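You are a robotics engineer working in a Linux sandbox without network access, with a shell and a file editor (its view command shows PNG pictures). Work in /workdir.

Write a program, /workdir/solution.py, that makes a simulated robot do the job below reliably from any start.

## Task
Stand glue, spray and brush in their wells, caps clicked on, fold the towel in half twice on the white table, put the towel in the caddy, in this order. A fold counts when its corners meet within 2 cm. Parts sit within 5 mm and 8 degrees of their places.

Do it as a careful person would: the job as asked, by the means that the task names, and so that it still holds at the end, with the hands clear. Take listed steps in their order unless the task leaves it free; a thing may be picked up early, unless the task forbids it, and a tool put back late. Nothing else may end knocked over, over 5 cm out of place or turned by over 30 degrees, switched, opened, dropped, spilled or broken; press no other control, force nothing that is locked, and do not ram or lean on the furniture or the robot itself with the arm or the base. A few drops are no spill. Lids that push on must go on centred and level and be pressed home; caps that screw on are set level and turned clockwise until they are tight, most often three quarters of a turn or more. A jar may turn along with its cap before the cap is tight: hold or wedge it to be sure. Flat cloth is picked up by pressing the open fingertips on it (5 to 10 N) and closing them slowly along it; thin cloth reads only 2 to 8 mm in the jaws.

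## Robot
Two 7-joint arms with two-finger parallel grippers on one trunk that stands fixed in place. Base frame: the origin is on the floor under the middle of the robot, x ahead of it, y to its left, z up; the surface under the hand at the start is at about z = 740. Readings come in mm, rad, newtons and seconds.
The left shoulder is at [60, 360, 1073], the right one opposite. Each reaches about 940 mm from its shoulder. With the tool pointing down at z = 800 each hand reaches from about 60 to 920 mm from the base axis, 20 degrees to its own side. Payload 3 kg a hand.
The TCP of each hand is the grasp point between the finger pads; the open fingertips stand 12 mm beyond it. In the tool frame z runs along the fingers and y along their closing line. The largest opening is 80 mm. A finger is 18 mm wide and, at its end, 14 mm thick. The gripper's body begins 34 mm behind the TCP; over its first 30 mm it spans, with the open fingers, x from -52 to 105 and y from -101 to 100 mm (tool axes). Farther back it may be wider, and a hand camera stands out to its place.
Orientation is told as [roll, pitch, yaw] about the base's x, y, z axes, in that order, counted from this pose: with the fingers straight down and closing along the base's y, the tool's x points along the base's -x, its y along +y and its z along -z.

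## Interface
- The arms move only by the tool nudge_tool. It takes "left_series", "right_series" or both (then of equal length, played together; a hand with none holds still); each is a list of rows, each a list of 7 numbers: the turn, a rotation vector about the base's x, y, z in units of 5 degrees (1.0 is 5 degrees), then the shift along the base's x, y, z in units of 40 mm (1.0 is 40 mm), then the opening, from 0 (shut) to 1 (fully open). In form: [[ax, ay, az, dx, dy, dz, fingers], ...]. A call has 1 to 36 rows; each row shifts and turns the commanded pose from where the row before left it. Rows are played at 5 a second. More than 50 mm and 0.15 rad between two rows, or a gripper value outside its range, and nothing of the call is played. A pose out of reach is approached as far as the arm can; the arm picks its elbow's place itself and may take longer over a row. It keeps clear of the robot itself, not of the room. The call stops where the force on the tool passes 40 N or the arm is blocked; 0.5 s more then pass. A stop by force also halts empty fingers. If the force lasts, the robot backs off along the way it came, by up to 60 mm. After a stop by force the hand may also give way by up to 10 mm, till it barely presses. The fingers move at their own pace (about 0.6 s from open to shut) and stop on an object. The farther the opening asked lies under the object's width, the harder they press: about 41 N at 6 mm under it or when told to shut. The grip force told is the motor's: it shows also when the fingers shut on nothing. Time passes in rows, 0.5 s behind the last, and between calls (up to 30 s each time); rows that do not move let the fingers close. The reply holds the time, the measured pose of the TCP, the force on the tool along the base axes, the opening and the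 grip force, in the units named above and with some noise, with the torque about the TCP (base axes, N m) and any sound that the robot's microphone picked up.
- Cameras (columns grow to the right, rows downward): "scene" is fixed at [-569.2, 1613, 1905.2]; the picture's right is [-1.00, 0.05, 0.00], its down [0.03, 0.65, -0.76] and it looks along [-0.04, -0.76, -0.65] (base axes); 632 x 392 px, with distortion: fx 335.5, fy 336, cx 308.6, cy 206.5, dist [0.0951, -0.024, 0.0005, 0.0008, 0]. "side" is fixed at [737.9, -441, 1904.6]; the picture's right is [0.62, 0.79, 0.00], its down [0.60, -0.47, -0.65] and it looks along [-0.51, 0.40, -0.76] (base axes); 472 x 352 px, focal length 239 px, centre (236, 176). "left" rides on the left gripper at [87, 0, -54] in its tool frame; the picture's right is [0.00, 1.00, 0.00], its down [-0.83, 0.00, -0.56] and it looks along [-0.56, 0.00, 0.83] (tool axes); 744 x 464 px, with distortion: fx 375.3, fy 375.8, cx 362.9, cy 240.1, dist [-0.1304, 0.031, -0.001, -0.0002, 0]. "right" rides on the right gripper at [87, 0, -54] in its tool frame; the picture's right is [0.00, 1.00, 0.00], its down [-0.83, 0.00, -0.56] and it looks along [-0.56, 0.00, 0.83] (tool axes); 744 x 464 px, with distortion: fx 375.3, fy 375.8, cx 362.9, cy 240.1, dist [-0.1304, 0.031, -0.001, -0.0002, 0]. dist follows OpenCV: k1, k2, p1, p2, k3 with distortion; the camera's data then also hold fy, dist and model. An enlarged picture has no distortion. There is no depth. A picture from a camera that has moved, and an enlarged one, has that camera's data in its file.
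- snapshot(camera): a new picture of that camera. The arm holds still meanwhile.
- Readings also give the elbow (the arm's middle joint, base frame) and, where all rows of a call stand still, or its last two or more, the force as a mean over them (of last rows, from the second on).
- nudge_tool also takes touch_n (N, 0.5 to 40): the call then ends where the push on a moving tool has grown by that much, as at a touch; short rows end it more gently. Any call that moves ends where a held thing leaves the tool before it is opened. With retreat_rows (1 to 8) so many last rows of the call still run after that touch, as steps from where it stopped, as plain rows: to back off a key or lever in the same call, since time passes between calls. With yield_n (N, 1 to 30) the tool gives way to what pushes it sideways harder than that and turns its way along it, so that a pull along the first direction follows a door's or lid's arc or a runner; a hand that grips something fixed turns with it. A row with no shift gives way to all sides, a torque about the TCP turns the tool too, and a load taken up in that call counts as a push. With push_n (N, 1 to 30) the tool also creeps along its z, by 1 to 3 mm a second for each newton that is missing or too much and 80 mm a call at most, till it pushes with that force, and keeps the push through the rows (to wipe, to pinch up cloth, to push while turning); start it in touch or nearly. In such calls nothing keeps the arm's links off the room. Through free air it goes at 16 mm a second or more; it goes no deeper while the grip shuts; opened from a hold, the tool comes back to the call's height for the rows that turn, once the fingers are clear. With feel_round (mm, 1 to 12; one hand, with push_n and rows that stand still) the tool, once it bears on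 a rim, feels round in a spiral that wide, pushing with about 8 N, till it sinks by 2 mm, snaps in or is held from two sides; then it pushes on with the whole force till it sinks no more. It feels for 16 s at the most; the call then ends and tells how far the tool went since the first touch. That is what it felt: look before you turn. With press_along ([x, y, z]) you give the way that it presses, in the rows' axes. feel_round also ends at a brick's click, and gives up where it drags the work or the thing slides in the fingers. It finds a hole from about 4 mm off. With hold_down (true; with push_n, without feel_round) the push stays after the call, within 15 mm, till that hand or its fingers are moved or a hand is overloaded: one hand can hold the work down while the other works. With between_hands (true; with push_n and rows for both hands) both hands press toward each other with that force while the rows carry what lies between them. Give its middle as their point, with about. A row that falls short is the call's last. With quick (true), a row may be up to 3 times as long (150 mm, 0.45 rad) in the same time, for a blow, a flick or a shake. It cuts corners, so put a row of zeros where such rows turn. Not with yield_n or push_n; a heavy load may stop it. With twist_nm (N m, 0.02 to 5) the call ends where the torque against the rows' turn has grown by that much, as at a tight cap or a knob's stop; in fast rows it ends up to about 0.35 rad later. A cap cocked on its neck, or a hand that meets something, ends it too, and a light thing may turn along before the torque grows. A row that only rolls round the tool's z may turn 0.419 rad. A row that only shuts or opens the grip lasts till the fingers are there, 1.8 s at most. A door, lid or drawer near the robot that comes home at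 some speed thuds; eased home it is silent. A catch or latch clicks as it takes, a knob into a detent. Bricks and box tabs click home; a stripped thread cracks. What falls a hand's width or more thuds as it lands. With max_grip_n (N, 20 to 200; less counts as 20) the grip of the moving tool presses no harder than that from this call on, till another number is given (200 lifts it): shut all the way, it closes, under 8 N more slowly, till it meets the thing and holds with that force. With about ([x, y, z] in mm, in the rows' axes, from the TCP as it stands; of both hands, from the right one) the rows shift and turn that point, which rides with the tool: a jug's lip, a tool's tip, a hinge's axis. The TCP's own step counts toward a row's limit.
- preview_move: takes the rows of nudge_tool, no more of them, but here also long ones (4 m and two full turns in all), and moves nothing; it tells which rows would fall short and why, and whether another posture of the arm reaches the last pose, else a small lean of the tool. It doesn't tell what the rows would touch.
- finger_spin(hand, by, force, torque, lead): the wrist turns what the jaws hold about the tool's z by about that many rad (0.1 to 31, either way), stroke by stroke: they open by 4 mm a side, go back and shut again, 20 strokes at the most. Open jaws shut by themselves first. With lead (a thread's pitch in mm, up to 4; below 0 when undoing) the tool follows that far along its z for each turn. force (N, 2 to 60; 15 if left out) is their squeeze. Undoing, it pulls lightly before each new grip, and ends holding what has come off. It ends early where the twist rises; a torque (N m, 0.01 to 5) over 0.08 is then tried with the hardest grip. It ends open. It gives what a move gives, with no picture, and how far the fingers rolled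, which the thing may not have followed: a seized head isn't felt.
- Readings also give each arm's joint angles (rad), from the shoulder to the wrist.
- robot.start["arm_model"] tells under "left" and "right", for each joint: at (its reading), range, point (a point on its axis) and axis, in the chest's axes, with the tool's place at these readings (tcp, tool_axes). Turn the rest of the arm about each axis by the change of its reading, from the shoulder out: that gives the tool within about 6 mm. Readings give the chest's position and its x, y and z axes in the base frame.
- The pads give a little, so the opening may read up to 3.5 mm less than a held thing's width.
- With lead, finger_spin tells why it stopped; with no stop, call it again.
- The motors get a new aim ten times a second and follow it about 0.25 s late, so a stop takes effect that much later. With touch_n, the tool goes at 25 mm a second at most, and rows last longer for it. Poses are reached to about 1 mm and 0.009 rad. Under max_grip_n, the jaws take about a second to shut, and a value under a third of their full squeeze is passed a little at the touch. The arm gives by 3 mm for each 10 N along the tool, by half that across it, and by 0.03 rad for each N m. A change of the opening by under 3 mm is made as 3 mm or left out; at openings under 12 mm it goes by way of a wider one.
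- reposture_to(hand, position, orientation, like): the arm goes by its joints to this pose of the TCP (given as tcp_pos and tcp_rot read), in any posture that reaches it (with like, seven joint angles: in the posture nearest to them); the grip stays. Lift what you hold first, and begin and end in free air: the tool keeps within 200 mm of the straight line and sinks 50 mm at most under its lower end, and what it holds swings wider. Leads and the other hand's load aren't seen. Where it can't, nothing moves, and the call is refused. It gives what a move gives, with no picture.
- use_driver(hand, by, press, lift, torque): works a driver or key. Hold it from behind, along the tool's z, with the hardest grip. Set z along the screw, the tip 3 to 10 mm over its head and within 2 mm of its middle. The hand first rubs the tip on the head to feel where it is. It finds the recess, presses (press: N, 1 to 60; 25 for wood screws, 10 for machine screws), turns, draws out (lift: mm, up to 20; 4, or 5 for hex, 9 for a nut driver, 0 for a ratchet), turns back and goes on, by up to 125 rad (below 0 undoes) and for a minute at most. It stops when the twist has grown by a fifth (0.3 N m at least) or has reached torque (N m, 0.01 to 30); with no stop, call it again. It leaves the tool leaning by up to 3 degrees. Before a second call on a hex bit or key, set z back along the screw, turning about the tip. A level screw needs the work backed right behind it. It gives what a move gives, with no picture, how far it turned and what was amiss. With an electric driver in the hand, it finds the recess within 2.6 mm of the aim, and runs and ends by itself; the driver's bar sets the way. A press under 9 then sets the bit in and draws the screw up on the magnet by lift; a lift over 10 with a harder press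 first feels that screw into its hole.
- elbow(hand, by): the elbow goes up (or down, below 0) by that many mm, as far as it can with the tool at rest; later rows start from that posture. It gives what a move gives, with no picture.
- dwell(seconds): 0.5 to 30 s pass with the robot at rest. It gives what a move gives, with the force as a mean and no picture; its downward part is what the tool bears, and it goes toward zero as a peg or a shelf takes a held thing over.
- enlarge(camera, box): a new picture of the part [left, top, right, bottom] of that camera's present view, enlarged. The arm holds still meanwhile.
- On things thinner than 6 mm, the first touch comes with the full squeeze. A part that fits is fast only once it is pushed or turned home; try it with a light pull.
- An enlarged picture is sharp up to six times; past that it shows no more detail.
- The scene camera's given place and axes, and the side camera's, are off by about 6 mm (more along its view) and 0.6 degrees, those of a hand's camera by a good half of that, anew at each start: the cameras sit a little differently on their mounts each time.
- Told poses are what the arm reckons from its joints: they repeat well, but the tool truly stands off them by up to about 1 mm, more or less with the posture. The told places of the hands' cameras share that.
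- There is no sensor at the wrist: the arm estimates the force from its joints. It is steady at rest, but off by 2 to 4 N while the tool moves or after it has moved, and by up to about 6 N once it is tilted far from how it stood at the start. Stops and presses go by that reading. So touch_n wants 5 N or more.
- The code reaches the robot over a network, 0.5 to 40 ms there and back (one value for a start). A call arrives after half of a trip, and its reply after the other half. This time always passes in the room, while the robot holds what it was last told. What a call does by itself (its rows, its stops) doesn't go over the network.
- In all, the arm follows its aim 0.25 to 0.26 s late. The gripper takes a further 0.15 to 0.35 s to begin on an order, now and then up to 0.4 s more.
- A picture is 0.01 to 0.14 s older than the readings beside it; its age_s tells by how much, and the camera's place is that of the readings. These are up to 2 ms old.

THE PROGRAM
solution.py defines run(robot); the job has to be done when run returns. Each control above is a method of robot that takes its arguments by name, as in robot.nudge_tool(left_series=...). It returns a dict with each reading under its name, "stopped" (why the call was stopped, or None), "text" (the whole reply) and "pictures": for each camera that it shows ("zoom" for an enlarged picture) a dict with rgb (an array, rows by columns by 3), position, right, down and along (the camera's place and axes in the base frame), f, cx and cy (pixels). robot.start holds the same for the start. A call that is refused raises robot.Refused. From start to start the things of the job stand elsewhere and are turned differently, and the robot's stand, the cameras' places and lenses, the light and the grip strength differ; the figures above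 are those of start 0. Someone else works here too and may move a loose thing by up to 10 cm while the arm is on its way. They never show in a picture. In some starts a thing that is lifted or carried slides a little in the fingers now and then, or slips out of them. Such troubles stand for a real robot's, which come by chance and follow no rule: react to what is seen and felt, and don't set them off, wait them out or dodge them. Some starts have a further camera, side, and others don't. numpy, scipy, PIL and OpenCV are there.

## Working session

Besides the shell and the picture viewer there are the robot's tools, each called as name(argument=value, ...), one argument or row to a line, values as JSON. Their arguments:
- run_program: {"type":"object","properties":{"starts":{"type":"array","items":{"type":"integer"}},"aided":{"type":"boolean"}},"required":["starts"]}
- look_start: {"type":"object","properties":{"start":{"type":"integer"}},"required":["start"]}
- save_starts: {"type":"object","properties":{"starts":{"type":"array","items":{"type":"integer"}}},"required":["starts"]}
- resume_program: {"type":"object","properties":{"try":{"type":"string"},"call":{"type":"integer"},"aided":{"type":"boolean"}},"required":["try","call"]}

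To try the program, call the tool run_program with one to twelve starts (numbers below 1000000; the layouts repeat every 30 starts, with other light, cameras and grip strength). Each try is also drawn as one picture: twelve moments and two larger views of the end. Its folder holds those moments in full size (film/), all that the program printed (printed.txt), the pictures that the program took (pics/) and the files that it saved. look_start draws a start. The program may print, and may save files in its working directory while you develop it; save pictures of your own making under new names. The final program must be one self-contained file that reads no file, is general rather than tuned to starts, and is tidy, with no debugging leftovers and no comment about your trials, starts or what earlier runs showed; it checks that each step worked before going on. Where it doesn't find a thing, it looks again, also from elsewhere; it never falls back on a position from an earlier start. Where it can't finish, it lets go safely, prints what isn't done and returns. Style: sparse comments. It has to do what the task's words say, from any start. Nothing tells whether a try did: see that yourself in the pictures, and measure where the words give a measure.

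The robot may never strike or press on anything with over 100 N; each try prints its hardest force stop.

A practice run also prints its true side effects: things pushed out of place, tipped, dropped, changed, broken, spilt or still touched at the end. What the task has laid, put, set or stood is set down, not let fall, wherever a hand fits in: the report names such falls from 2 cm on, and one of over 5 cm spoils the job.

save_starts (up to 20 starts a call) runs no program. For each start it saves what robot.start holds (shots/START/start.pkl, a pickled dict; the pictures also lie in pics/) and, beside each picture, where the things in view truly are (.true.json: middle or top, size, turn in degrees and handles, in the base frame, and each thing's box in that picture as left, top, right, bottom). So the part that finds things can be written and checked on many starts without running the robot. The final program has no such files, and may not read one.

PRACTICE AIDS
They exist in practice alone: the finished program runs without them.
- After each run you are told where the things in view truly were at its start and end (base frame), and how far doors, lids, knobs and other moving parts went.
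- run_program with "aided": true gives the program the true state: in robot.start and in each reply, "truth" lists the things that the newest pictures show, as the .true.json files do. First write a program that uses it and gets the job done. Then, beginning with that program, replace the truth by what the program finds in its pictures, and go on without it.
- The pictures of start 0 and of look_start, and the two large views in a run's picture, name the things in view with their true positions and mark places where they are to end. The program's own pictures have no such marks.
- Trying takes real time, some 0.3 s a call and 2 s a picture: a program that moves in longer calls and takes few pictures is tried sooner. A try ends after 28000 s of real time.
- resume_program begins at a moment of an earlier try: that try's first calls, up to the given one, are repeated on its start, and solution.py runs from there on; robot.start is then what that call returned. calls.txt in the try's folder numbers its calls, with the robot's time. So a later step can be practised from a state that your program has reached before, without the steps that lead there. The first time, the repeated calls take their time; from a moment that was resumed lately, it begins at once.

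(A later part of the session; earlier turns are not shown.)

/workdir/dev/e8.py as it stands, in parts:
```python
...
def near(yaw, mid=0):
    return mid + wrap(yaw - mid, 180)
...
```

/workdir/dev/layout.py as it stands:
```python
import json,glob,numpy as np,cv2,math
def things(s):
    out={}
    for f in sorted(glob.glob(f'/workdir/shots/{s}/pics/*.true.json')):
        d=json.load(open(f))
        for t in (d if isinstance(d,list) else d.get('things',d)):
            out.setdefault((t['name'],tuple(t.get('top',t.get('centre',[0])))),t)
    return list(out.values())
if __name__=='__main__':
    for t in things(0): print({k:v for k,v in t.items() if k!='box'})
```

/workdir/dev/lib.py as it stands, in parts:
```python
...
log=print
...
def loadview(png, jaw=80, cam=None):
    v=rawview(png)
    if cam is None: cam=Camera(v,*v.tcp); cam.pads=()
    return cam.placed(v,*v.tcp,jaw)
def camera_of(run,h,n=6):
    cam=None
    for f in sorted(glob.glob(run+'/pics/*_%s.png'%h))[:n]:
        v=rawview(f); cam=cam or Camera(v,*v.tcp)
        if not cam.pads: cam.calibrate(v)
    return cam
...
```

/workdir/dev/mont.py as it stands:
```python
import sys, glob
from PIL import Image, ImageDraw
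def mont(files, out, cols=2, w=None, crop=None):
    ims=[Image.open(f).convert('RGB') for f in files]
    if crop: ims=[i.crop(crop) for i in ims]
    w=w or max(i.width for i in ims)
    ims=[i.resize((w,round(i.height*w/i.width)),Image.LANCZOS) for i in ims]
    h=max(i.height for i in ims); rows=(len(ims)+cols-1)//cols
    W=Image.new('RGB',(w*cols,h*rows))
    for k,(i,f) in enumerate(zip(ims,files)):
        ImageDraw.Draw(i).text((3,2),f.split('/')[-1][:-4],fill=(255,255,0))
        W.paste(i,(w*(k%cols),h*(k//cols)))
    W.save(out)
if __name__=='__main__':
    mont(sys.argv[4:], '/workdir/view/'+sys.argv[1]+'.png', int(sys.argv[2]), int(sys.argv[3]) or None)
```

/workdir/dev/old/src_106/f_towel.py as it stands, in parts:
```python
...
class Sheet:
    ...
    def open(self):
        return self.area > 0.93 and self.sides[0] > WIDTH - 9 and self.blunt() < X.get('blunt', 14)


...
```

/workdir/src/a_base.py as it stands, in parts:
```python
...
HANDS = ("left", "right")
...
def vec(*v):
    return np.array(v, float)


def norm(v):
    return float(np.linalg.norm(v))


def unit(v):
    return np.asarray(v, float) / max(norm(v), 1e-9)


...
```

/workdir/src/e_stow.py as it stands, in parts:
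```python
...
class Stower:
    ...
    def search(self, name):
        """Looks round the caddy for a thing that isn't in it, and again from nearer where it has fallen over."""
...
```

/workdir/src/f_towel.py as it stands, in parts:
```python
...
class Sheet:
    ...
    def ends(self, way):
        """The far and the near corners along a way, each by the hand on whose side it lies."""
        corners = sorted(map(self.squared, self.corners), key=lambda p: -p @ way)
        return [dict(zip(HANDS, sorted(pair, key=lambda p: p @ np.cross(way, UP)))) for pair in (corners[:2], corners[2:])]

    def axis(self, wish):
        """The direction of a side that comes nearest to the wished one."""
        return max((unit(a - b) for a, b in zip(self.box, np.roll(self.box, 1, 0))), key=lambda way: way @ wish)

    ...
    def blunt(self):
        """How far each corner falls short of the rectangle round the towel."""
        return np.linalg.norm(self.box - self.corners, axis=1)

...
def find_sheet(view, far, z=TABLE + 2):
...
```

```bash
cd /workdir && cat src/e_stow.py; sed -n 140,353p src/c_things.py
```

```text
# ---------------------------------------------------------------- glue, spray, brush and caps

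GRIP_HEIGHT = {"glue": 55.0, "spray": 66.0, "brush": 62.0, "glue cap": 21.0, "spray cap": 26.0}


def grasp(thing, axes, shallow, lower):
    """The hand's pose for a grip on the thing with these axes."""
    along = GRIP_HEIGHT[thing.name] - lower
    p = thing.place((0, 0, along if thing.lean() < 135 else thing.height - along))
    if 45 < thing.lean() < 135:
        tips = hand_points(0)[hand_points(0)[:, 2] > -11]
        shallow += max(0, 2 - thing.radius - (tips @ axes[2]).min())
    return p + shallow * axes[:, 2] / axes[2, 2], axes


def easy_yaw(h, p):
    return heading(p - shoulder(h)) - 20 * SIDE[h]


def strain(h, p, axes):
    """How awkward a pose is for the wrist."""
    yaw, tilt, _ = angles(h, p, axes)
    if tilt < 40:
        return abs(yaw - easy_yaw(h, p)) / 60
    aside = abs(wrap(yaw - heading(p - shoulder(h))))
    return abs(aside - 70) / 30 + 10 * (aside > 125)


class Stower:
    def __init__(self, bench):
        self.bench, self.rig, self.hand = bench, bench.rig, "left"
        self.pressed, self.hold = set(), None

    @property
    def held(self):
        thing, pose = self.hold
        return thing.carried(pose, self.pose())

    @held.setter
    def held(self, thing):
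        self.hold = thing, self.pose()

    def pose(self):
        return self.rig.pose(self.hand)

    def use(self, h):
        if h != self.hand:
            self.rig.park(self.hand)
            self.hand = h

    # ------------------------------------------------------------ looking

    def survey(self, attempt=0):
        """Finds the caddy again, checks what is stowed and finds what is loose."""
        bench = self.bench
        self.use("left")
        views = bench.measure_caddy(self.hand, 330 + 40 * min(attempt, 3), -40 * (attempt % 3))
        blank = [np.zeros_like(view.open) for view in views]
        for name in WELLS:
            yaws = range(0, 180, 15) if name == "brush" else [0]
            options = {(): 0.15 if name in bench.done else 0.48,
                       (name,): max(agreement(stowed(name, bench.caddy, False, yaw), views, blank) for yaw in yaws)}
            if name in SHOULDERS:
                options[name, name + " cap"] = agreement(stowed(name, bench.caddy, True), views, blank)
            log('  stowed?', name, np.round(list(options.values()), 2))  #D
            bench.done = bench.done - {name, name + " cap"} | set(max(options, key=options.get))
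        self.pressed &= bench.done
        bench.loose = {}
        for name in ORDER:
            if name not in bench.done:
                self.find(name, views)

    def find(self, name, views):
        thing = find_thing(name, views, self.bench.caddy, self.bench.things(name))
        if thing:
            self.bench.loose[name] = thing
        log('  found', name, thing and (thing.centre().round(1), round(thing.lean()), round(heading(thing.axes[:, 2]))))  #D

    def search(self, name):
        """Looks round the caddy for a thing that isn't in it, and again from nearer where it has fallen over."""
        bench = self.bench
        for radius, way in itertools.product((170, 380), (0, 90, 180, 270)):
            if name not in bench.loose:
                p = bench.caddy.place(at(vec(0, 30, 0) + radius * toward(way), TABLE))
                self.find(name, bench.vantages(self.hand, np.clip(p, (330, -400, 0), (760, 700, TABLE)), [(0, 15, 420)]))
        if name not in bench.loose:
            raise Failed(f"the {name} was not found")
        thing = bench.loose[name]
        if name != "brush" and thing.lean() > 10 or abs(bench.caddy.local(thing.centre())[:2]).max() > 80:
            yaw = wrap(heading(thing.axes[:, 2]) + 40, 180) - 40 if thing.lean() > 10 else 0
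            self.find(name, bench.vantages(self.hand, thing.centre(), [(yaw, -8, 250), (yaw - 90 * np.sign(yaw + 40), 0, 250)]))
        return bench.loose[name]

    # ------------------------------------------------------------ planning

    def goal(self, name):
        """Where the thing's foot ends, and how far above that it first meets something."""
        if name in WELLS:
            return self.bench.caddy.well(name), BLOCK - FLOOR
        bottle = self.bench.standing()[name.split()[0]]
        return bottle.place((0, 0, SHOULDERS[bottle.name])), bottle.height - SHOULDERS[bottle.name]

    def grips(self, thing, h):
        """Poses in which the fingers get round the thing, each with a cost."""
        lean, top = thing.lean(), heading(thing.axes[:, 2])
        if abs(lean - 90) > 78:
            wishes = [(0, easy_yaw(h, thing.p) + a, -15 * (lean > 90)) for a in range(-105, 106, 15)]
        else:
            wishes = [(0.3 * abs(tilt + min(lean, 15)), top + 180, tilt) for tilt in (-15, -8, -2, 12)]
            wishes += [(2, top, tilt) for tilt in (0, 15, 30)]
        things = self.bench.things(thing.name)
        holds = [(0, 0), (4, 0), (10, 0)] if abs(lean - 90) > 45 else [(0, 0), (3, 0)] + [(0, 14), (0, 35)] * (thing.name in WELLS)
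        for (cost, yaw, tilt), (shallow, lower) in itertools.product(wishes, holds):
            pick = grasp(thing, tool(yaw, tilt), shallow, lower)
            rooms = [self.bench.room(pick, 2 * thing.radius + 18, things, margin) for margin in (2, 9)]
            if rooms[0] > 1 and within_reach(h, at(pick[0], 850), pick[1]):
                yield cost + shallow + lower / 4 + 2 * (rooms[1] < 1) + strain(h, *pick), pick

    def options(self, thing, h, lean, centres):
        """Grips, each with a pose of the hand that has the thing at one of the places with that lean; the best first."""
        found = []
        for (cost, pick), centre in itertools.product(self.grips(thing, h), centres):
            spin = turn(pick[1][:, 1] if thing.lean() > 168 else np.cross(thing.axes[:, 2], UP), thing.lean() - lean)
            for a in range(0, 360, 15):
                whole = turn(UP, a) @ spin
                place = (centre + whole @ (pick[0] - thing.centre()), whole @ pick[1])
                if place[1][2, 0] > -0.4 and place[1][2, 2] < -0.02 and strain(h, *place) < 3:
                    swing = abs(angles(h, *place)[0] - angles(h, *pick)[0]) / (60 if thing.lean() < 12 else 200)
                    found.append((cost + strain(h, *place) + swing, pick, place))
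        things = [other for other in self.bench.things(thing.name) if lean or other.name != thing.name.split()[0]]
        for strict in (True, False):
            for _, pick, place in sorted(found, key=lambda option: option[0])[:400]:
                rooms = [self.bench.room(place, 2 * thing.radius + 18, things, margin) for margin in (3, 9)]
                if (rooms[1] > 5) == strict and rooms[0] > 2:
                    yield pick, place

    def direct(self, thing, h):
        if thing.lean() < 135:
            for pick, place in self.options(thing, h, 0, [self.goal(thing.name)[0] + thing.height / 2 * UP]):
                yield pick, place, [self.hover(thing.carried(pick, place), place)]

    def indirect(self, thing, h):
        """Ways to lay it down in the open so that it can be taken to its place from there."""
        bench = self.bench
        lean = 112 if thing.lean() > 135 else 90 if thing.lean() > 45 else 0
        height = thing.height / 2 if lean == 0 else thing.radius + 0.2 * (lean - 90)
        centres = [bench.caddy.place((x, y, FLOOR + height + 7 * (lean > 90)))
                   for x, y in ((0, -10), (-40, -40), (40, -40), (-40, 30), (40, 30))]
        for pick, place in itertools.islice(self.options(thing, h, lean, centres), 150):
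            laid = thing.carried(pick, place)
            then = resting(thing.name, bench.caddy, (*laid.centre()[:2], heading(laid.axes[:, 2]))[:3 if lean else 2])
            if bench.headroom(laid.skin() + 3 * UP, bench.things(thing.name), 10) > 0 and any(
                    cost < 3 and pose[1][:, 0] @ then.axes[:, 2] > -0.5 for cost, pose in self.grips(then, h)):
                yield pick, place, [(place[0] + 30 * UP, place[1])]

    def plan(self, thing, ways):
        """The first of the ways that an arm can go, or None."""
        rig = self.rig
        for h in HANDS:
            for pick, place, before in itertools.islice(ways(thing, h), 24):
                self.use(h)
                if rig.reaches(h, rig.route(h, rig.aim[h], pick, 910) + rig.route(h, pick, *before, 880) + [place]):
                    log('  plan', ways.__name__, h, angles(h, *pick).round(), angles(h, *place).round())  #D
                    return pick, place
        return None

    def skin(self, thing, pose):
        return np.vstack([pose[0] + hand_points(2 * thing.radius) @ pose[1].T, thing.skin()])

    def hover(self, thing, pose):
        """From the hand's pose on a thing, a pose in which the camera sees both the thing and its place."""
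        foot, entry = self.goal(thing.name)
        p, axes = pose[0] - thing.p + foot + (entry + 26) * UP, pose[1]
        if axes[2, 2] < -0.7:
            return p, axes
        things = self.bench.things(thing.name)
        return max(((p + d * axes[:, 1] - 65 * at(axes[:, 2], 0), axes) for d in (-55, 55)),
                   key=lambda aside: self.bench.headroom(self.skin(thing.carried(pose, aside), aside), things, 15))

    # ------------------------------------------------------------ handling

    def take(self, thing, pick):
        """Looks once more from just above, and grips."""
        rig, h, name = self.rig, self.hand, thing.name
        rise = thing.discs()[:, 2].max() + TIP + 22 - pick[0][2]
        rig.travel(h, pick[0] + max(rise, 50) * UP, pick[1], 2 * thing.radius + 18)
        view = rig.look(h)
        hidden = covered(view, [other for other in self.bench.things(name) if other.height > thing.height or other.lean() < 45])
        seen = thing.refined(view, np.diag([3, 3, 0, 0, 0, 0.05 * (45 < thing.lean() < 135)]), thing.centre(), hidden)
        log('  pre', name, (seen.p - thing.p).round(1), round(agreement(seen, [view], [hidden]), 2)); cmp(rig, seen); show(view, [seen], None, 'pre')  #D
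        if agreement(seen, [view], [hidden]) < 0.4:
            raise Failed(f"the {name} is no longer where it was seen")
        spin = seen.axes @ thing.axes.T
        p, axes = seen.p + spin @ (pick[0] - thing.p), spin @ pick[1]
        rig.move(h, at(p, seen.discs()[:, 2].max() + TIP + 6), axes, speed=80)
        if rig.move(h, p + rig.aim[h][0] - rig.pos(h), touch_n=8) and rig.pos(h)[2] > p[2] + 3:
            raise Failed(f"the fingers met something beside the {name}")
        rig.grip(h, 0)
        self.held = seen
        if not self.holds():
            rig.grip(h, max(2 * thing.radius + 18, rig.width(h) + 8))
            raise Failed(f"the fingers missed the {name}")
        view = rig.look(h)
        self.held = self.by_foot(seen.refined(view, self.play_in_hand(3, 0.03, 0.008), self.pose()[0]), view)
        cmp(rig, self.held); show(view, [self.held], None, 'held')  #D

    def holds(self):
        return self.hold is not None and -4 < self.rig.width(self.hand) - 2 * self.held.radius < (2.5, 7)[self.held.name == "brush"]

    def play_in_hand(self, level, upward, swing):
        """The shifts and turns that are likely for a thing between the pads."""
        axes = self.pose()[1]
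        moves = np.zeros((4, 6))
        moves[:3, :3] = 1.5 * axes[:, 1], level * unit(np.cross(axes[:, 1], UP)), upward * UP
        moves[3, 3:] = swing * axes[:, 1]
        return moves

    def by_foot(self, held, view):
        return held.refined(view, np.c_[held.axes[:, :2].T, np.zeros((2, 3))], held.p, span=(-1, 12))

    def gauge(self, view):
        """Finds out whether the held thing has slid in the fingers."""
        held = self.held
        if not self.holds():
            raise Failed(f"the {held.name} slipped out")
        (pivot, axes), blank = self.pose(), np.zeros_like(view.open)
        view.tones["red"] |= view.tones["pink"]
        moves = self.play_in_hand(1, 1, math.radians(1))[1:]
        sunk = BLOCK - held.p[2] + 15 if held.name in WELLS else -1

        def score(q):
            return held.moved(q @ moves, pivot).match(view, blank)[0] * (1 - 0.003 * (abs(q[0]) + abs(q[2])))

        start = max((vec(0, -d, 0) for d in range(0, 26, 2)), key=score)
        now = held.moved(climb(score, start, (2, 2, 4), 3)[0] @ moves, pivot)
        now = now.refined(view, self.play_in_hand(1, 3, 0.03), pivot, span=(sunk, 85))
        log('  gauge', (now.p - held.p).round(1), round(np.degrees(norm(twist(held.axes, now.axes))), 1), round(agreement(held, [view], [blank]), 2), round(agreement(now, [view], [blank]), 2)); cmp(self.rig, held); show(view, [held], self.bench.caddy, 'hover')  #D
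        moved = (now.p - held.p) @ axes[:, 2] > 2.5 or held.p[2] - now.p[2] > 4 or norm(twist(held.axes, now.axes)) > 0.12
        if moved: log('  support', round(held.support(view, now), 2))  #D
        if moved and held.support(view, now) < 0.6:
            log('NOTE slid', (now.p - held.p).round(0), round(np.degrees(norm(twist(held.axes, now.axes))))); cmp(self.rig, now)  #D
            self.held = self.by_foot(now, view) if sunk < 0 else now

    def carry(self, end):
        """Takes the held thing to a pose of the hand, as low as is safe."""
        rig, h, start, held = self.rig, self.hand, self.pose(), self.held
        things = self.bench.things(held.name)
        for height in np.arange(max(start[0][2] + 15, end[0][2]), 960, 10):
            poses = rig.route(h, start, end, height)
            steps = [(a[0] + f * (b[0] - a[0]), spun(f * twist(a[1], b[1])) @ a[1])
                     for a, b in zip(poses, poses[1:]) for f in np.linspace(0, 1, 7) if a[0][2] == b[0][2]]
            room = min((self.bench.headroom(self.skin(held.carried(start, pose), pose), things, 8) for pose in steps), default=99)
            if room > (20 if height < 875 else 8) and rig.reaches(h, poses):
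                return rig.travel(h, *end, height=height, speed=130, spin=0.11)
        raise Failed(f"there is no way to carry the {held.name}")

    def target(self, view):
        """Where the held thing's foot is to end, from a close picture."""
        bench, held = self.bench, self.held
        if held.name in WELLS:
            caddy = bench.caddy.centred(view, held.name, covered(view, [held, *bench.things(held.name)]))
            if caddy is None:
                log('NOTE no well')  #D
                caddy = bench.caddy.refined(view)
            if caddy is None:
                raise Failed("the well is no longer where it was seen")
            bench.caddy = caddy
            return caddy.well(held.name)
        bottle = bench.standing()[held.name.split()[0]]
        hidden = covered(view, [held])
        seen = bottle.refined(view, np.diag([1.5, 1.5, 0, 0, 0, 0]), bottle.p, hidden, span=(55, 200))
        log('  bottle', (seen.p - bottle.p).round(1), round(agreement(seen, [view], [hidden]), 2))  #D
        if agreement(seen, [view], [hidden]) < 0.3:
< truncated lines 276-337 >
...er(self.held.carried(self.pose(), place), place))
                if self.insert():
                    self.bench.done.add(thing.name)
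                    return self.release()
                self.rig.shift(self.hand, 25 * UP, speed=60)
        finally:
            if self.holds():
                self.set_down(home)

    def touch(self, p, force, then=(0, 0, 0)):
        """Presses the shut fingertips on a point from above, where they have room to go on by a step."""
        rig, h, p = self.rig, self.hand, p + TIP * UP
        things = [thing for thing in self.bench.things() if np.linalg.norm(thing.discs()[:, :2] - p[:2], axis=1).min() > 12]
        for a, tilt in sorted(itertools.product(range(-120, 121, 20), (0, 20, 40)), key=lambda wish: abs(wish[0]) + 9 * wish[1]):
            axes = tool(easy_yaw(h, p) + a, tilt)
            if all(self.bench.room((q + 8 * UP, axes), 0, things) > 0 for q in (p, p + then)) and rig.reaches(
                    h, rig.route(h, rig.aim[h], (p, axes), 910)):
                rig.travel(h, p + 20 * UP, axes, 0)
                return rig.move(h, p - 12 * UP, touch_n=force, speed=15)
        raise Failed("the fingers can't get there")

    def press_home(self, name):
        bottle = self.bench.standing()[name.split()[0]]
        top, clicks = bottle.place((0, 0, bottle.height)), self.rig.clicks
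        self.touch(top, 28)
        if self.pose()[0][2] - TIP < top[2] + 1.5 or self.rig.clicks > clicks:
            self.pressed.add(name)
        log('NOTE pressed', self.rig.clicks - clicks, name in self.pressed)  #D
        self.clear()

    def draw_out(self, thing):
        """Draws a thing that the fingers can't get round away from the caddy's walls."""
        caddy, p = self.bench.caddy, thing.centre()
        way = 40 * unit(caddy.place((0, -20, p[2])) - p) * (1 if caddy.level(p) > TABLE else -1)
        log('NOTE draw out', thing.name)  #D
        self.touch(p + (thing.radius if abs(thing.lean() - 90) < 45 else thing.height / 2) * UP, 6, way)
        self.rig.shift(self.hand, way, speed=20, push_n=5, press_along=[0, 0, -1])
        self.clear()

    def advance(self, name):
        """One step toward having a thing in its place."""
        if name in self.bench.done:
            return self.press_home(name)
        thing = self.search(name)
        if plan := self.plan(thing, self.direct):
            self.stow(thing, *plan)
        elif plan := self.plan(thing, self.indirect):
            self.take(thing, plan[0])
            self.set_down(plan[1])
        else:
            self.draw_out(thing)

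    def clear(self):
        """Sets down whatever the hand still holds, and takes the hand up."""
        rig, h = self.rig, self.hand
        if self.holds():
            rig.move(h, at(rig.aim[h][0], PRESS), touch_n=7)
            rig.grip(h, rig.width(h) + 20)
        self.hold = None
        rig.move(h, at(rig.aim[h][0], max(910, rig.aim[h][0][2])), speed=100)

    def run(self):
        bench, tries, name = self.bench, dict.fromkeys(ORDER, 0), ORDER[0]
        self.rig.park(OTHER[self.hand])
        while True:
            self.survey(tries[name] * (name not in bench.done))
            due = [name for name in ORDER if name not in bench.done or name not in {*WELLS, *self.pressed}]
            if not due:
                return
            name = min((name for name in due if name in WELLS or name.split()[0] in bench.done), key=lambda name: tries[name] // 5)
            tries[name] += 1
            if tries[name] > 10:
                raise Failed(f"the {name} could not be put in place")
            log('=== ', name)  #D
            try:
                self.advance(name)
            except Failed as trouble:
                log('TROUBLE', trouble); tr(self.rig, name)  #D
                self.clear()
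SHOULDERS = {"glue": 64.0, "spray": 70.0}


class Thing:
    """A loose thing with its foot at p; the third of its axes runs up through it."""

    def __init__(self, name, p, axes=None, parts=None):
        self.name, self.p, self.axes = name, p, np.eye(3) if axes is None else axes
        self.parts = parts or PARTS[name]
        self.colour, body = max(self.parts, key=lambda part: np.ptp(part[1][:, 2]))
        self.radius, self.middle = body[:, 1].max(), body[:, 2].mean()
        self.height = self.parts[-1][1][:, 2].max()

    def place(self, local):
        return np.asarray(local, float) @ self.axes.T + self.p

    def centre(self):
        return self.place((0, 0, self.height / 2))

    def skin(self):
        return self.place(np.vstack([corners for _, corners in self.parts]))

    def lean(self):
        return math.degrees(math.acos(np.clip(self.axes[2, 2], -1, 1)))

    def moved(self, by, pivot):
        spin = spun(by[3:])
        return Thing(self.name, pivot + by[:3] + spin @ (self.p - pivot), spin @ self.axes, self.parts)

    def carried(self, start, end):
        """Where it is once the hand that holds it has gone from one pose to another."""
        return self.moved(np.r_[end[0] - start[0], twist(start[1], end[1])], start[0])

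    def discs(self):
        """Level discs (x, y, top, radius) that cover it from above."""
        rows = []
        for _, corners in self.parts:
            radius = np.hypot(corners[:, 0], corners[:, 1]).max()
            for z in np.linspace(corners[:, 2].min(), corners[:, 2].max(), 2 + int(np.ptp(corners[:, 2]) / 8)):
                rows.append([*self.place((0, 0, z)) + UP * radius * math.sin(math.radians(self.lean())), radius])
        return np.array(rows)

    def hulls(self, view):
        """Colour, corners and their pixels for each part's outline, from the farthest part to the nearest."""
        eye = (view.eye - self.p) @ self.axes[:, 2]
        hulls = []
        for colour, corners in sorted(self.parts, key=lambda part: -max(part[1][:, 2].min() - eye, eye - part[1][:, 2].max())):
            pixels = view.project(self.place(corners))
            keep = cv2.convexHull(pixels.astype(np.float32), returnPoints=False)[:, 0]
            hulls.append((colour, corners[keep], pixels[keep]))
        return hulls

    def paint(self, view, hulls=None):
        """Each pixel's part, counted from 1 in the order of the hulls."""
        canvas = np.zeros(view.open.shape, np.uint8)
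        for k, (_, _, pixels) in enumerate(hulls or self.hulls(view)):
            cv2.fillConvexPoly(canvas, np.round(16 * pixels).astype(np.int32), k + 1, shift=4)
        return canvas

    def match(self, view, hidden):
        """How many pixels speak for this pose, less those against it, and how many could."""
        hulls = self.hulls(view)
        canvas = self.paint(view, hulls)
        u, v, w, h = cv2.boundingRect(canvas)
        box = np.s_[v:v + h, u:u + w]
        canvas = canvas[box] * (view.open[box] & ~hidden[box])
        score = most = 0.0
        # A glossy label loses its colour when it is seen along its length.
        facing = norm(np.cross(unit(view.eye - self.place((0, 0, self.middle))), self.axes[:, 2]))
        sure = np.clip(2.5 * facing - 0.6, 0.1, 1) if self.name in ("glue", "spray") else 1.0
        for k, (colour, _, _) in enumerate(hulls):
            hits = view.tones[colour][box][canvas == k + 1]
            gain, loss = {"white": (0.5, 0.7), "yellow": (1.0, 0.3)}.get(colour, (1.0, sure))
            score += gain * hits.sum() - loss * (~hits).sum()
            most += gain * (hits.sum() + min(loss / gain, 1) * (~hits).sum())
        return score, most

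    def contour(self, view):
        """Own points, pixels and outward normals along the visible borders between colours."""
        hulls = self.hulls(view)
        canvas = self.paint(view, hulls)
        colours = np.array([""] + [hull[0] for hull in hulls])
        points, normals = [], []
        for k, (colour, corners, pixels) in enumerate(hulls):
            for a, b, pa, pb in zip(corners, np.roll(corners, -1, 0), pixels, np.roll(pixels, -1, 0)):
                count = max(1, round(norm(pb - pa) / 4))
                normal = unit((pb - pa)[::-1] * (1, -1))
                normal *= np.sign(normal @ (pa - pixels.mean(0)))
                for f in (np.arange(count) + 0.5) / count:
                    inner, outer = (np.round(pa + f * (pb - pa) + d * normal).astype(int)[::-1] for d in (-1.5, 2))
                    if all((0 <= i).all() and (i < canvas.shape).all() for i in (inner, outer)):
                        beside = canvas[tuple(outer)]
                        if canvas[tuple(inner)] == k + 1 and beside <= k and colours[beside] != colour:
                            points.append(a + f * (b - a))
                            normals.append(normal)
        return np.reshape(points, (-1, 3)), np.reshape(normals, (-1, 2))

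    def support(self, view, rival):
        """The share of its outline that shows as an edge, where a rival pose differs from it."""
        points, normals = self.contour(view)
        pixels = view.project(self.place(points))
        differs = abs(np.sum((view.project(rival.place(points)) - pixels) * normals, 1)) > 2.5
        if differs.sum() < 4:
            return 1.0
        _, found, seen = view.edges(pixels[differs], normals[differs], 1.5)
        return found[seen].mean() if seen.any() else 1.0

    def refined(self, view, moves, pivot, hidden=None, span=(-1, 200)):
        """The pose that fits the edges within a span of its height; each of the moves is a likely shift and turn."""
        q = np.zeros(len(moves))
        for reach in (5, 3, 2):
            now = self.moved(q @ moves, pivot)
            points, normals = now.contour(view)
            within = (points[:, 2] > span[0]) & (points[:, 2] < span[1])
            if within.sum() < 8:
                break
            points, normals = points[within], normals[within]
            edges, found, _ = view.edges(view.project(now.place(points)), normals, reach, hidden)
            weight = 2 * math.sqrt(15 / max(found.sum(), 15))

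            def misfit(z):
                pixels = view.project(self.moved(z @ moves, pivot).place(points))
                return np.r_[weight * np.arcsinh(np.sum((pixels - edges) * normals, 1)[found]), z]

            q = least_squares(misfit, q).x
        return self.moved(q @ moves, pivot)


def agreement(thing, views, hidden):
    score, most = np.sum([thing.match(view, mask) for view, mask in zip(views, hidden)], 0)
    return score / max(most, 150)


def covered(view, things):
    mask = np.zeros(view.open.shape, np.uint8)
    for thing in things:
        mask |= thing.paint(view)
    return cv2.dilate(mask, np.ones((5, 5))) > 0


def stowed(name, caddy, capped=False, yaw=0.0):
    """What shows of a thing that stands in its well."""
    parts = [(colour, np.maximum(corners, (-99, -99, BLOCK - FLOOR))) for colour, corners in PARTS[name]
             if corners[:, 2].max() > BLOCK - FLOOR and not (capped and corners[:, 2].max() > SHOULDERS[name])]
    if capped:
        parts += [(colour, corners + SHOULDERS[name] * UP) for colour, corners in PARTS[name + " cap"]]
    return Thing(name, caddy.well(name), turn(UP, yaw), parts)


def resting(name, caddy, q):
    """A thing with its coloured middle over q: upright, or with its top toward q[2], then lifted, raised and rolled."""
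    thing = Thing(name, at(q, 0))
    ground = float(caddy.level(thing.p))
    if len(q) == 2:
        sunk = name in WELLS and any(norm(at(caddy.well(w), 0) - thing.p) < 6 for w in WELLS)
        return Thing(name, at(q, FLOOR if sunk else ground))
    lift, pitch, roll = (*q, 0, 0, 0)[3:6]
    across = np.cross(toward(q[2]), UP)
    axes = turn(across, pitch) @ np.column_stack([UP, across, toward(q[2])]) @ turn(UP, roll)
    ground = FLOOR if ground == RIM or len(q) > 3 else ground
    return Thing(name, at(q, ground + lift + thing.radius) - thing.middle * axes[:, 2], axes)


def open_end_down(cap, views):
    """The cap or the cap turned end for end, as the shading of its ends tells: the open one is dark inside."""
    votes = []
    for view, (z, way) in itertools.product(views, ((0, -1), (cap.height, 1))):
        seen = cap.refined(view, np.diag([1.5, 1.5, 0, 0, 0, 0.03]), cap.centre())
        facing = way * unit(view.eye - cap.centre()) @ cap.axes[:, 2]
        light = np.where(view.open, np.log(view.image.mean(2) + 0.02), np.nan).astype(np.float32)
        rings = view.sample(light, seen.place([drum(f * cap.radius, z, z) for f in (0.3, 0.55, 0.85, 0.93)]), np.nan)
        if facing > 0.3 and np.isfinite(rings).all():
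            hollow = np.median(rings[2:].max(0)) - np.percentile(rings[:2], 35)
            log('  hollow', cap.name, way, round(facing, 2), round(float(hollow), 2))  #D
            votes.append(way * facing * np.clip(hollow - 0.18, -0.18, 0.3))
    return cap.moved(np.r_[0, 0, 0, math.pi * cap.axes[:, 0]], cap.centre()) if sum(votes) > 0 else cap


def find_thing(name, views, caddy, others):
    """The resting pose that suits the views best, or None."""
    hidden = [covered(view, others) for view in views]
    model = Thing(name, np.zeros(3))

    def score(q):
        thing = resting(name, caddy, q)
        return sum(thing.match(view, mask)[0] for view, mask in zip(views, hidden))

    starts = []
    for view, mask in zip(views, hidden):
        for blob, ground in itertools.product(blobs(view.tones[model.colour] & view.open & ~mask, 120)[:5], (FLOOR, BLOCK)):
            pixel = np.argwhere(blob).mean(0)[::-1]
            upright, flat = (view.on_level(pixel, ground + z)[0] for z in (model.middle, model.radius))
            if norm(flat[:2] - caddy.pose[:2]) < 650 and (ground == FLOOR or caddy.level(flat, 25) > FLOOR):
                along = max(range(0, 360, 15), key=lambda a: score([*flat[:2], a]))
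                for a in (along, along + 180):
                    starts.append(max(([*(flat + d * toward(a))[:2], a] for d in range(-20, 21, 5)), key=score))
                starts += [upright[:2]] * (name != "brush")
    fits = [climb(score, q, (4, 4, 10)[:len(q)], 3) for q in sorted(starts, key=score)[-6:]]
    if not fits:
        return None
    q, value = max(fits, key=lambda fit: fit[1] * (1.04 if len(fit[0]) == 2 else 1))
    if len(views) > 1 and agreement(resting(name, caddy, q), views, hidden) < 0.8:
        rolls = (0, 45, 90, 135) if name == "brush" else (0,)
        propped = [(*fit[0], *more) for fit in fits if len(fit[0]) == 3
                   for more in itertools.product((4, 15, 28), (-25, 3, 25, 55), rolls)]
        for start in sorted(propped, key=score)[-3:]:
            trial, worth = climb(score, start, (4, 4, 10, 4, 10, 20), 3)
            if worth / 1.12 > value and abs(trial[4]) < 70 and trial[3] > -2:
                q, value = trial, worth / 1.12
    thing = resting(name, caddy, q)
    log('  agree', name, round(agreement(thing, views, hidden), 2), np.round(q))  #D
    if agreement(thing, views, hidden) < 0.4:
        return None
    return thing if name in WELLS else open_end_down(thing, views)
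```

```bash
cd /workdir && cat dev/crop.py; ls runs/107_start36/pics | tail -30; cat > dev/t10.py <<'E'
exec(open('/workdir/dev/lib.py').read())
import re
for run in sorted(sum((glob.glob('/workdir/runs/%s_*'%r) for r in sys.argv[1:]),[])):
    L=open(run+'/log.txt').read().split('\n'); cam=None
    pics=sorted(glob.glob(run+'/pics/*_right.png')); shots=[i for i,l in enumerate(L) if "snapshot" in l and "'right'" in l]
    pics=pics[len(pics)-len(shots):]
    for i,f in zip(shots,pics):
        if not L[i+1].startswith('   own') or not L[i+2].startswith('SHEET'): continue
        a=float(L[i+2].split()[3])
        if a<0.93: continue
        cam=cam or camera_of(run,'right'); v=loadview(f,80,cam); s=find_sheet(v,900)
        own=np.array(eval(re.search(r'own (\[\[.*?\]\])',L[i+1])[1]),float)
        way=s.axis(vec(1,0,0)); far,near=s.ends(way); u=unit(far['left']-far['right']+near['left']-near['right'])
        sh=[round((near[h]-far[h])@u) for h in HANDS]
        z=[int(own[np.linalg.norm(own[:,:2]-c[h][:2],axis=1).argmin(),2]-740) for c in (near,far) for h in HANDS]
        off=[int(np.linalg.norm(own[:,:2]-c[h][:2],axis=1).min()) for c in (near,far) for h in HANDS]
        nxt=[l for l in L[i+3:i+40] if l.startswith(('ACT','STRIP'))][:2]
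        print(run[-11:],L[i+2][:9],a,s.sides.round(),'shear',sh,'z',z,'off',off,'blunt',s.blunt().round(),nxt)
E
python3 dev/t10.py 107
```

```text
exec(open('/workdir/dev/lib.py').read())
tiles=[]
for spec in sys.argv[1:]:
    s,k=spec.split(':'); 
    im=np.array(Image.open('/workdir/runs/%s/top_%02d.jpg'%(s,int(k))))
    # find the raw picture that belongs to it
    L=open('/workdir/runs/%s/log.txt'%s).read().split('\n'); n={h:0 for h in HANDS}; pics={h:sorted(glob.glob('/workdir/runs/%s/pics/*_%s.png'%(s,h)))[1:] for h in HANDS}
    for l in L:
        m=re.match(r"#\d+ snapshot .*'(left|right)'",l)
        if m: cur=pics[m[1]][n[m[1]]]; n[m[1]]+=1
        if l.startswith('SHEET %s '%k): break
    v=loadview(cur); sh=find_sheet(v,900); ch=Chart(sh.middle[:2]-(110,180),sh.middle[:2]+(110,180),0.45)
    g=v.sample(v.image[...,0],ch.points(744)); m=np.median(g[g.shape[0]//2-50:g.shape[0]//2+50,g.shape[1]//2-50:g.shape[1]//2+50])
    tiles.append(np.clip(128+(g/m-1)*400,0,255).astype(np.uint8)[:488,:800]); print(cur)
while len(tiles)%2: tiles.append(0*tiles[0])
Image.fromarray(np.vstack([np.hstack(tiles[k:k+2]) for k in range(0,len(tiles),2)])).save('/workdir/view/a.png')
388_scene.json
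388_scene.png
390_scene.json
390_scene.png
393_scene.json
393_scene.png
396_scene.json
396_scene.png
401_right.json
401_right.png
406_left.json
406_left.png
410_left.json
410_left.png
414_right.json
414_right.png
415_scene.json
415_scene.png
426_right.json
426_right.png
427_scene.json
427_scene.png
436_scene.json
436_scene.png
438_scene.json
438_scene.png
448_left.json
448_left.png
449_scene.json
449_scene.png
107_start30 SHEET 4 a 0.98 [315. 318.] shear [4, -2] z [1, 1, 2, 1] off [1, 1, 3, 8] blunt [4. 8. 6. 9.] ['ACT fold1', 'STRIP top-bottom [[3, -5, 4], [-2, -2, 5]]']
107_start31 SHEET 4 a 0.99 [316. 316.] shear [2, 4] z [5, 1, 17, 7] off [4, 5, 16, 1] blunt [ 4.  3. 10.  4.] ['ACT fold1', 'STRIP top-bottom [[0, -4, 6], [1, -1, 1]]']
107_start33 SHEET 4 a 0.99 [316. 317.] shear [4, -3] z [2, 1, 17, 9] off [3, 1, 10, 5] blunt [4. 5. 9. 4.] ['ACT fold1', 'STRIP top-bottom [[0, 3, 5], [0, -2, 2]]']
107_start34 SHEET 8 a 0.98 [315. 315.] shear [0, -5] z [21, 3, 13, 6] off [14, 5, 4, 7] blunt [13.  5. 10.  6.] ['ACT fold1', 'STRIP top-bottom [[12, -15, 22], [-1, -2, 4]]']
107_start36 SHEET 7 a 0.97 [316. 320.] shear [16, 14] z [3, 1, 1, 2] off [3, 1, 4, 3] blunt [12.  4. 17.  3.] ['ACT smooth', 'ACT two']
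107_start36 SHEET 8 a 0.97 [317. 320.] shear [15, 13] z [3, 1, 1, 2] off [3, 1, 2, 3] blunt [14.  4. 17.  3.] ['ACT two', 'ACT smooth']
107_start36 SHEET 9 a 0.97 [315. 321.] shear [-12, -10] z [12, 1, 5, 19] off [3, 3, 2, 20] blunt [ 9.  3. 23.  3.] ['ACT smooth', 'ACT fold1']
107_start36 SHEET 10  0.98 [313. 323.] shear [-11, -7] z [12, 1, 5, 16] off [2, 4, 2, 8] blunt [ 8.  3. 11.  3.] ['ACT fold1', 'STRIP top-bottom [[1, -9, 9], [3, -8, 2]]']
107_start37 SHEET 13  0.95 [316. 316.] shear [9, -44] z [1, 16, 17, 1] off [15, 2, 5, 45] blunt [18.  2. 48. 10.] ['ACT two', 'ACT two']
107_start37 SHEET 15  0.98 [316. 317.] shear [5, 6] z [1, 27, 19, 1] off [0, 16, 16, 1] blunt [15.  4. 13.  4.] []
107_start38 SHEET 12  0.97 [316. 319.] shear [12, 12] z [3, 17, 5, 5] off [3, 5, 1, 2] blunt [19.  2. 11.  4.] ['ACT fold1', 'STRIP top-bottom [[1, 4, 4], [17, 11, 14]]']
107_start39 SHEET 3 a 0.95 [312. 313.] shear [-5, -22] z [9, 13, 1, 1] off [4, 6, 3, 4] blunt [ 7. 31.  5.  1.] ['ACT smooth', 'ACT two']
107_start39 SHEET 4 a 0.95 [312. 314.] shear [-2, -13] z [9, 13, 1, 1] off [4, 4, 2, 6] blunt [ 6. 25.  5.  1.] ['ACT two', 'ACT fold1']
107_start39 SHEET 5 a 0.98 [316. 316.] shear [0, 2] z [11, 7, 1, 1] off [3, 6, 4, 1] blunt [13.  5.  7.  2.] ['ACT fold1', 'STRIP top-bottom [[1, 0, 9], [8, 12, 6]]']
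107_start40 SHEET 3 a 0.98 [314. 319.] shear [-5, 0] z [1, 1, 8, 12] off [0, 4, 3, 3] blunt [5. 4. 2. 8.] ['ACT fold1', 'STRIP top-bottom [[1, -9, 3], [2, 1, 2]]']
107_start41 SHEET 9 a 0.95 [315. 317.] shear [-7, -12] z [22, 1, 7, 7] off [27, 2, 9, 8] blunt [27.  3. 12.  4.] ['ACT smooth', 'ACT fold1']
107_start41 SHEET 10  0.96 [317. 318.] shear [1, -6] z [21, 1, 7, 7] off [5, 2, 8, 9] blunt [9. 5. 9. 6.] ['ACT fold1', 'STRIP top-bottom [[10, -8, 21], [2, -6, 1]]']
```

```bash
cd /workdir && python3 dev/mont.py a 5 380 runs/107_start37/top_*.jpg; ls view | head; python3 dev/mont.py b 5 380 runs/107_start38/top_0*.jpg runs/107_start38/top_1[0-2].jpg runs/107_start41/top_0[1-8].jpg
```

```text
a.png
all_left.png
all_right.png
b.png
fit0.pkl
m.png
s.png
s2.png
t.png
```

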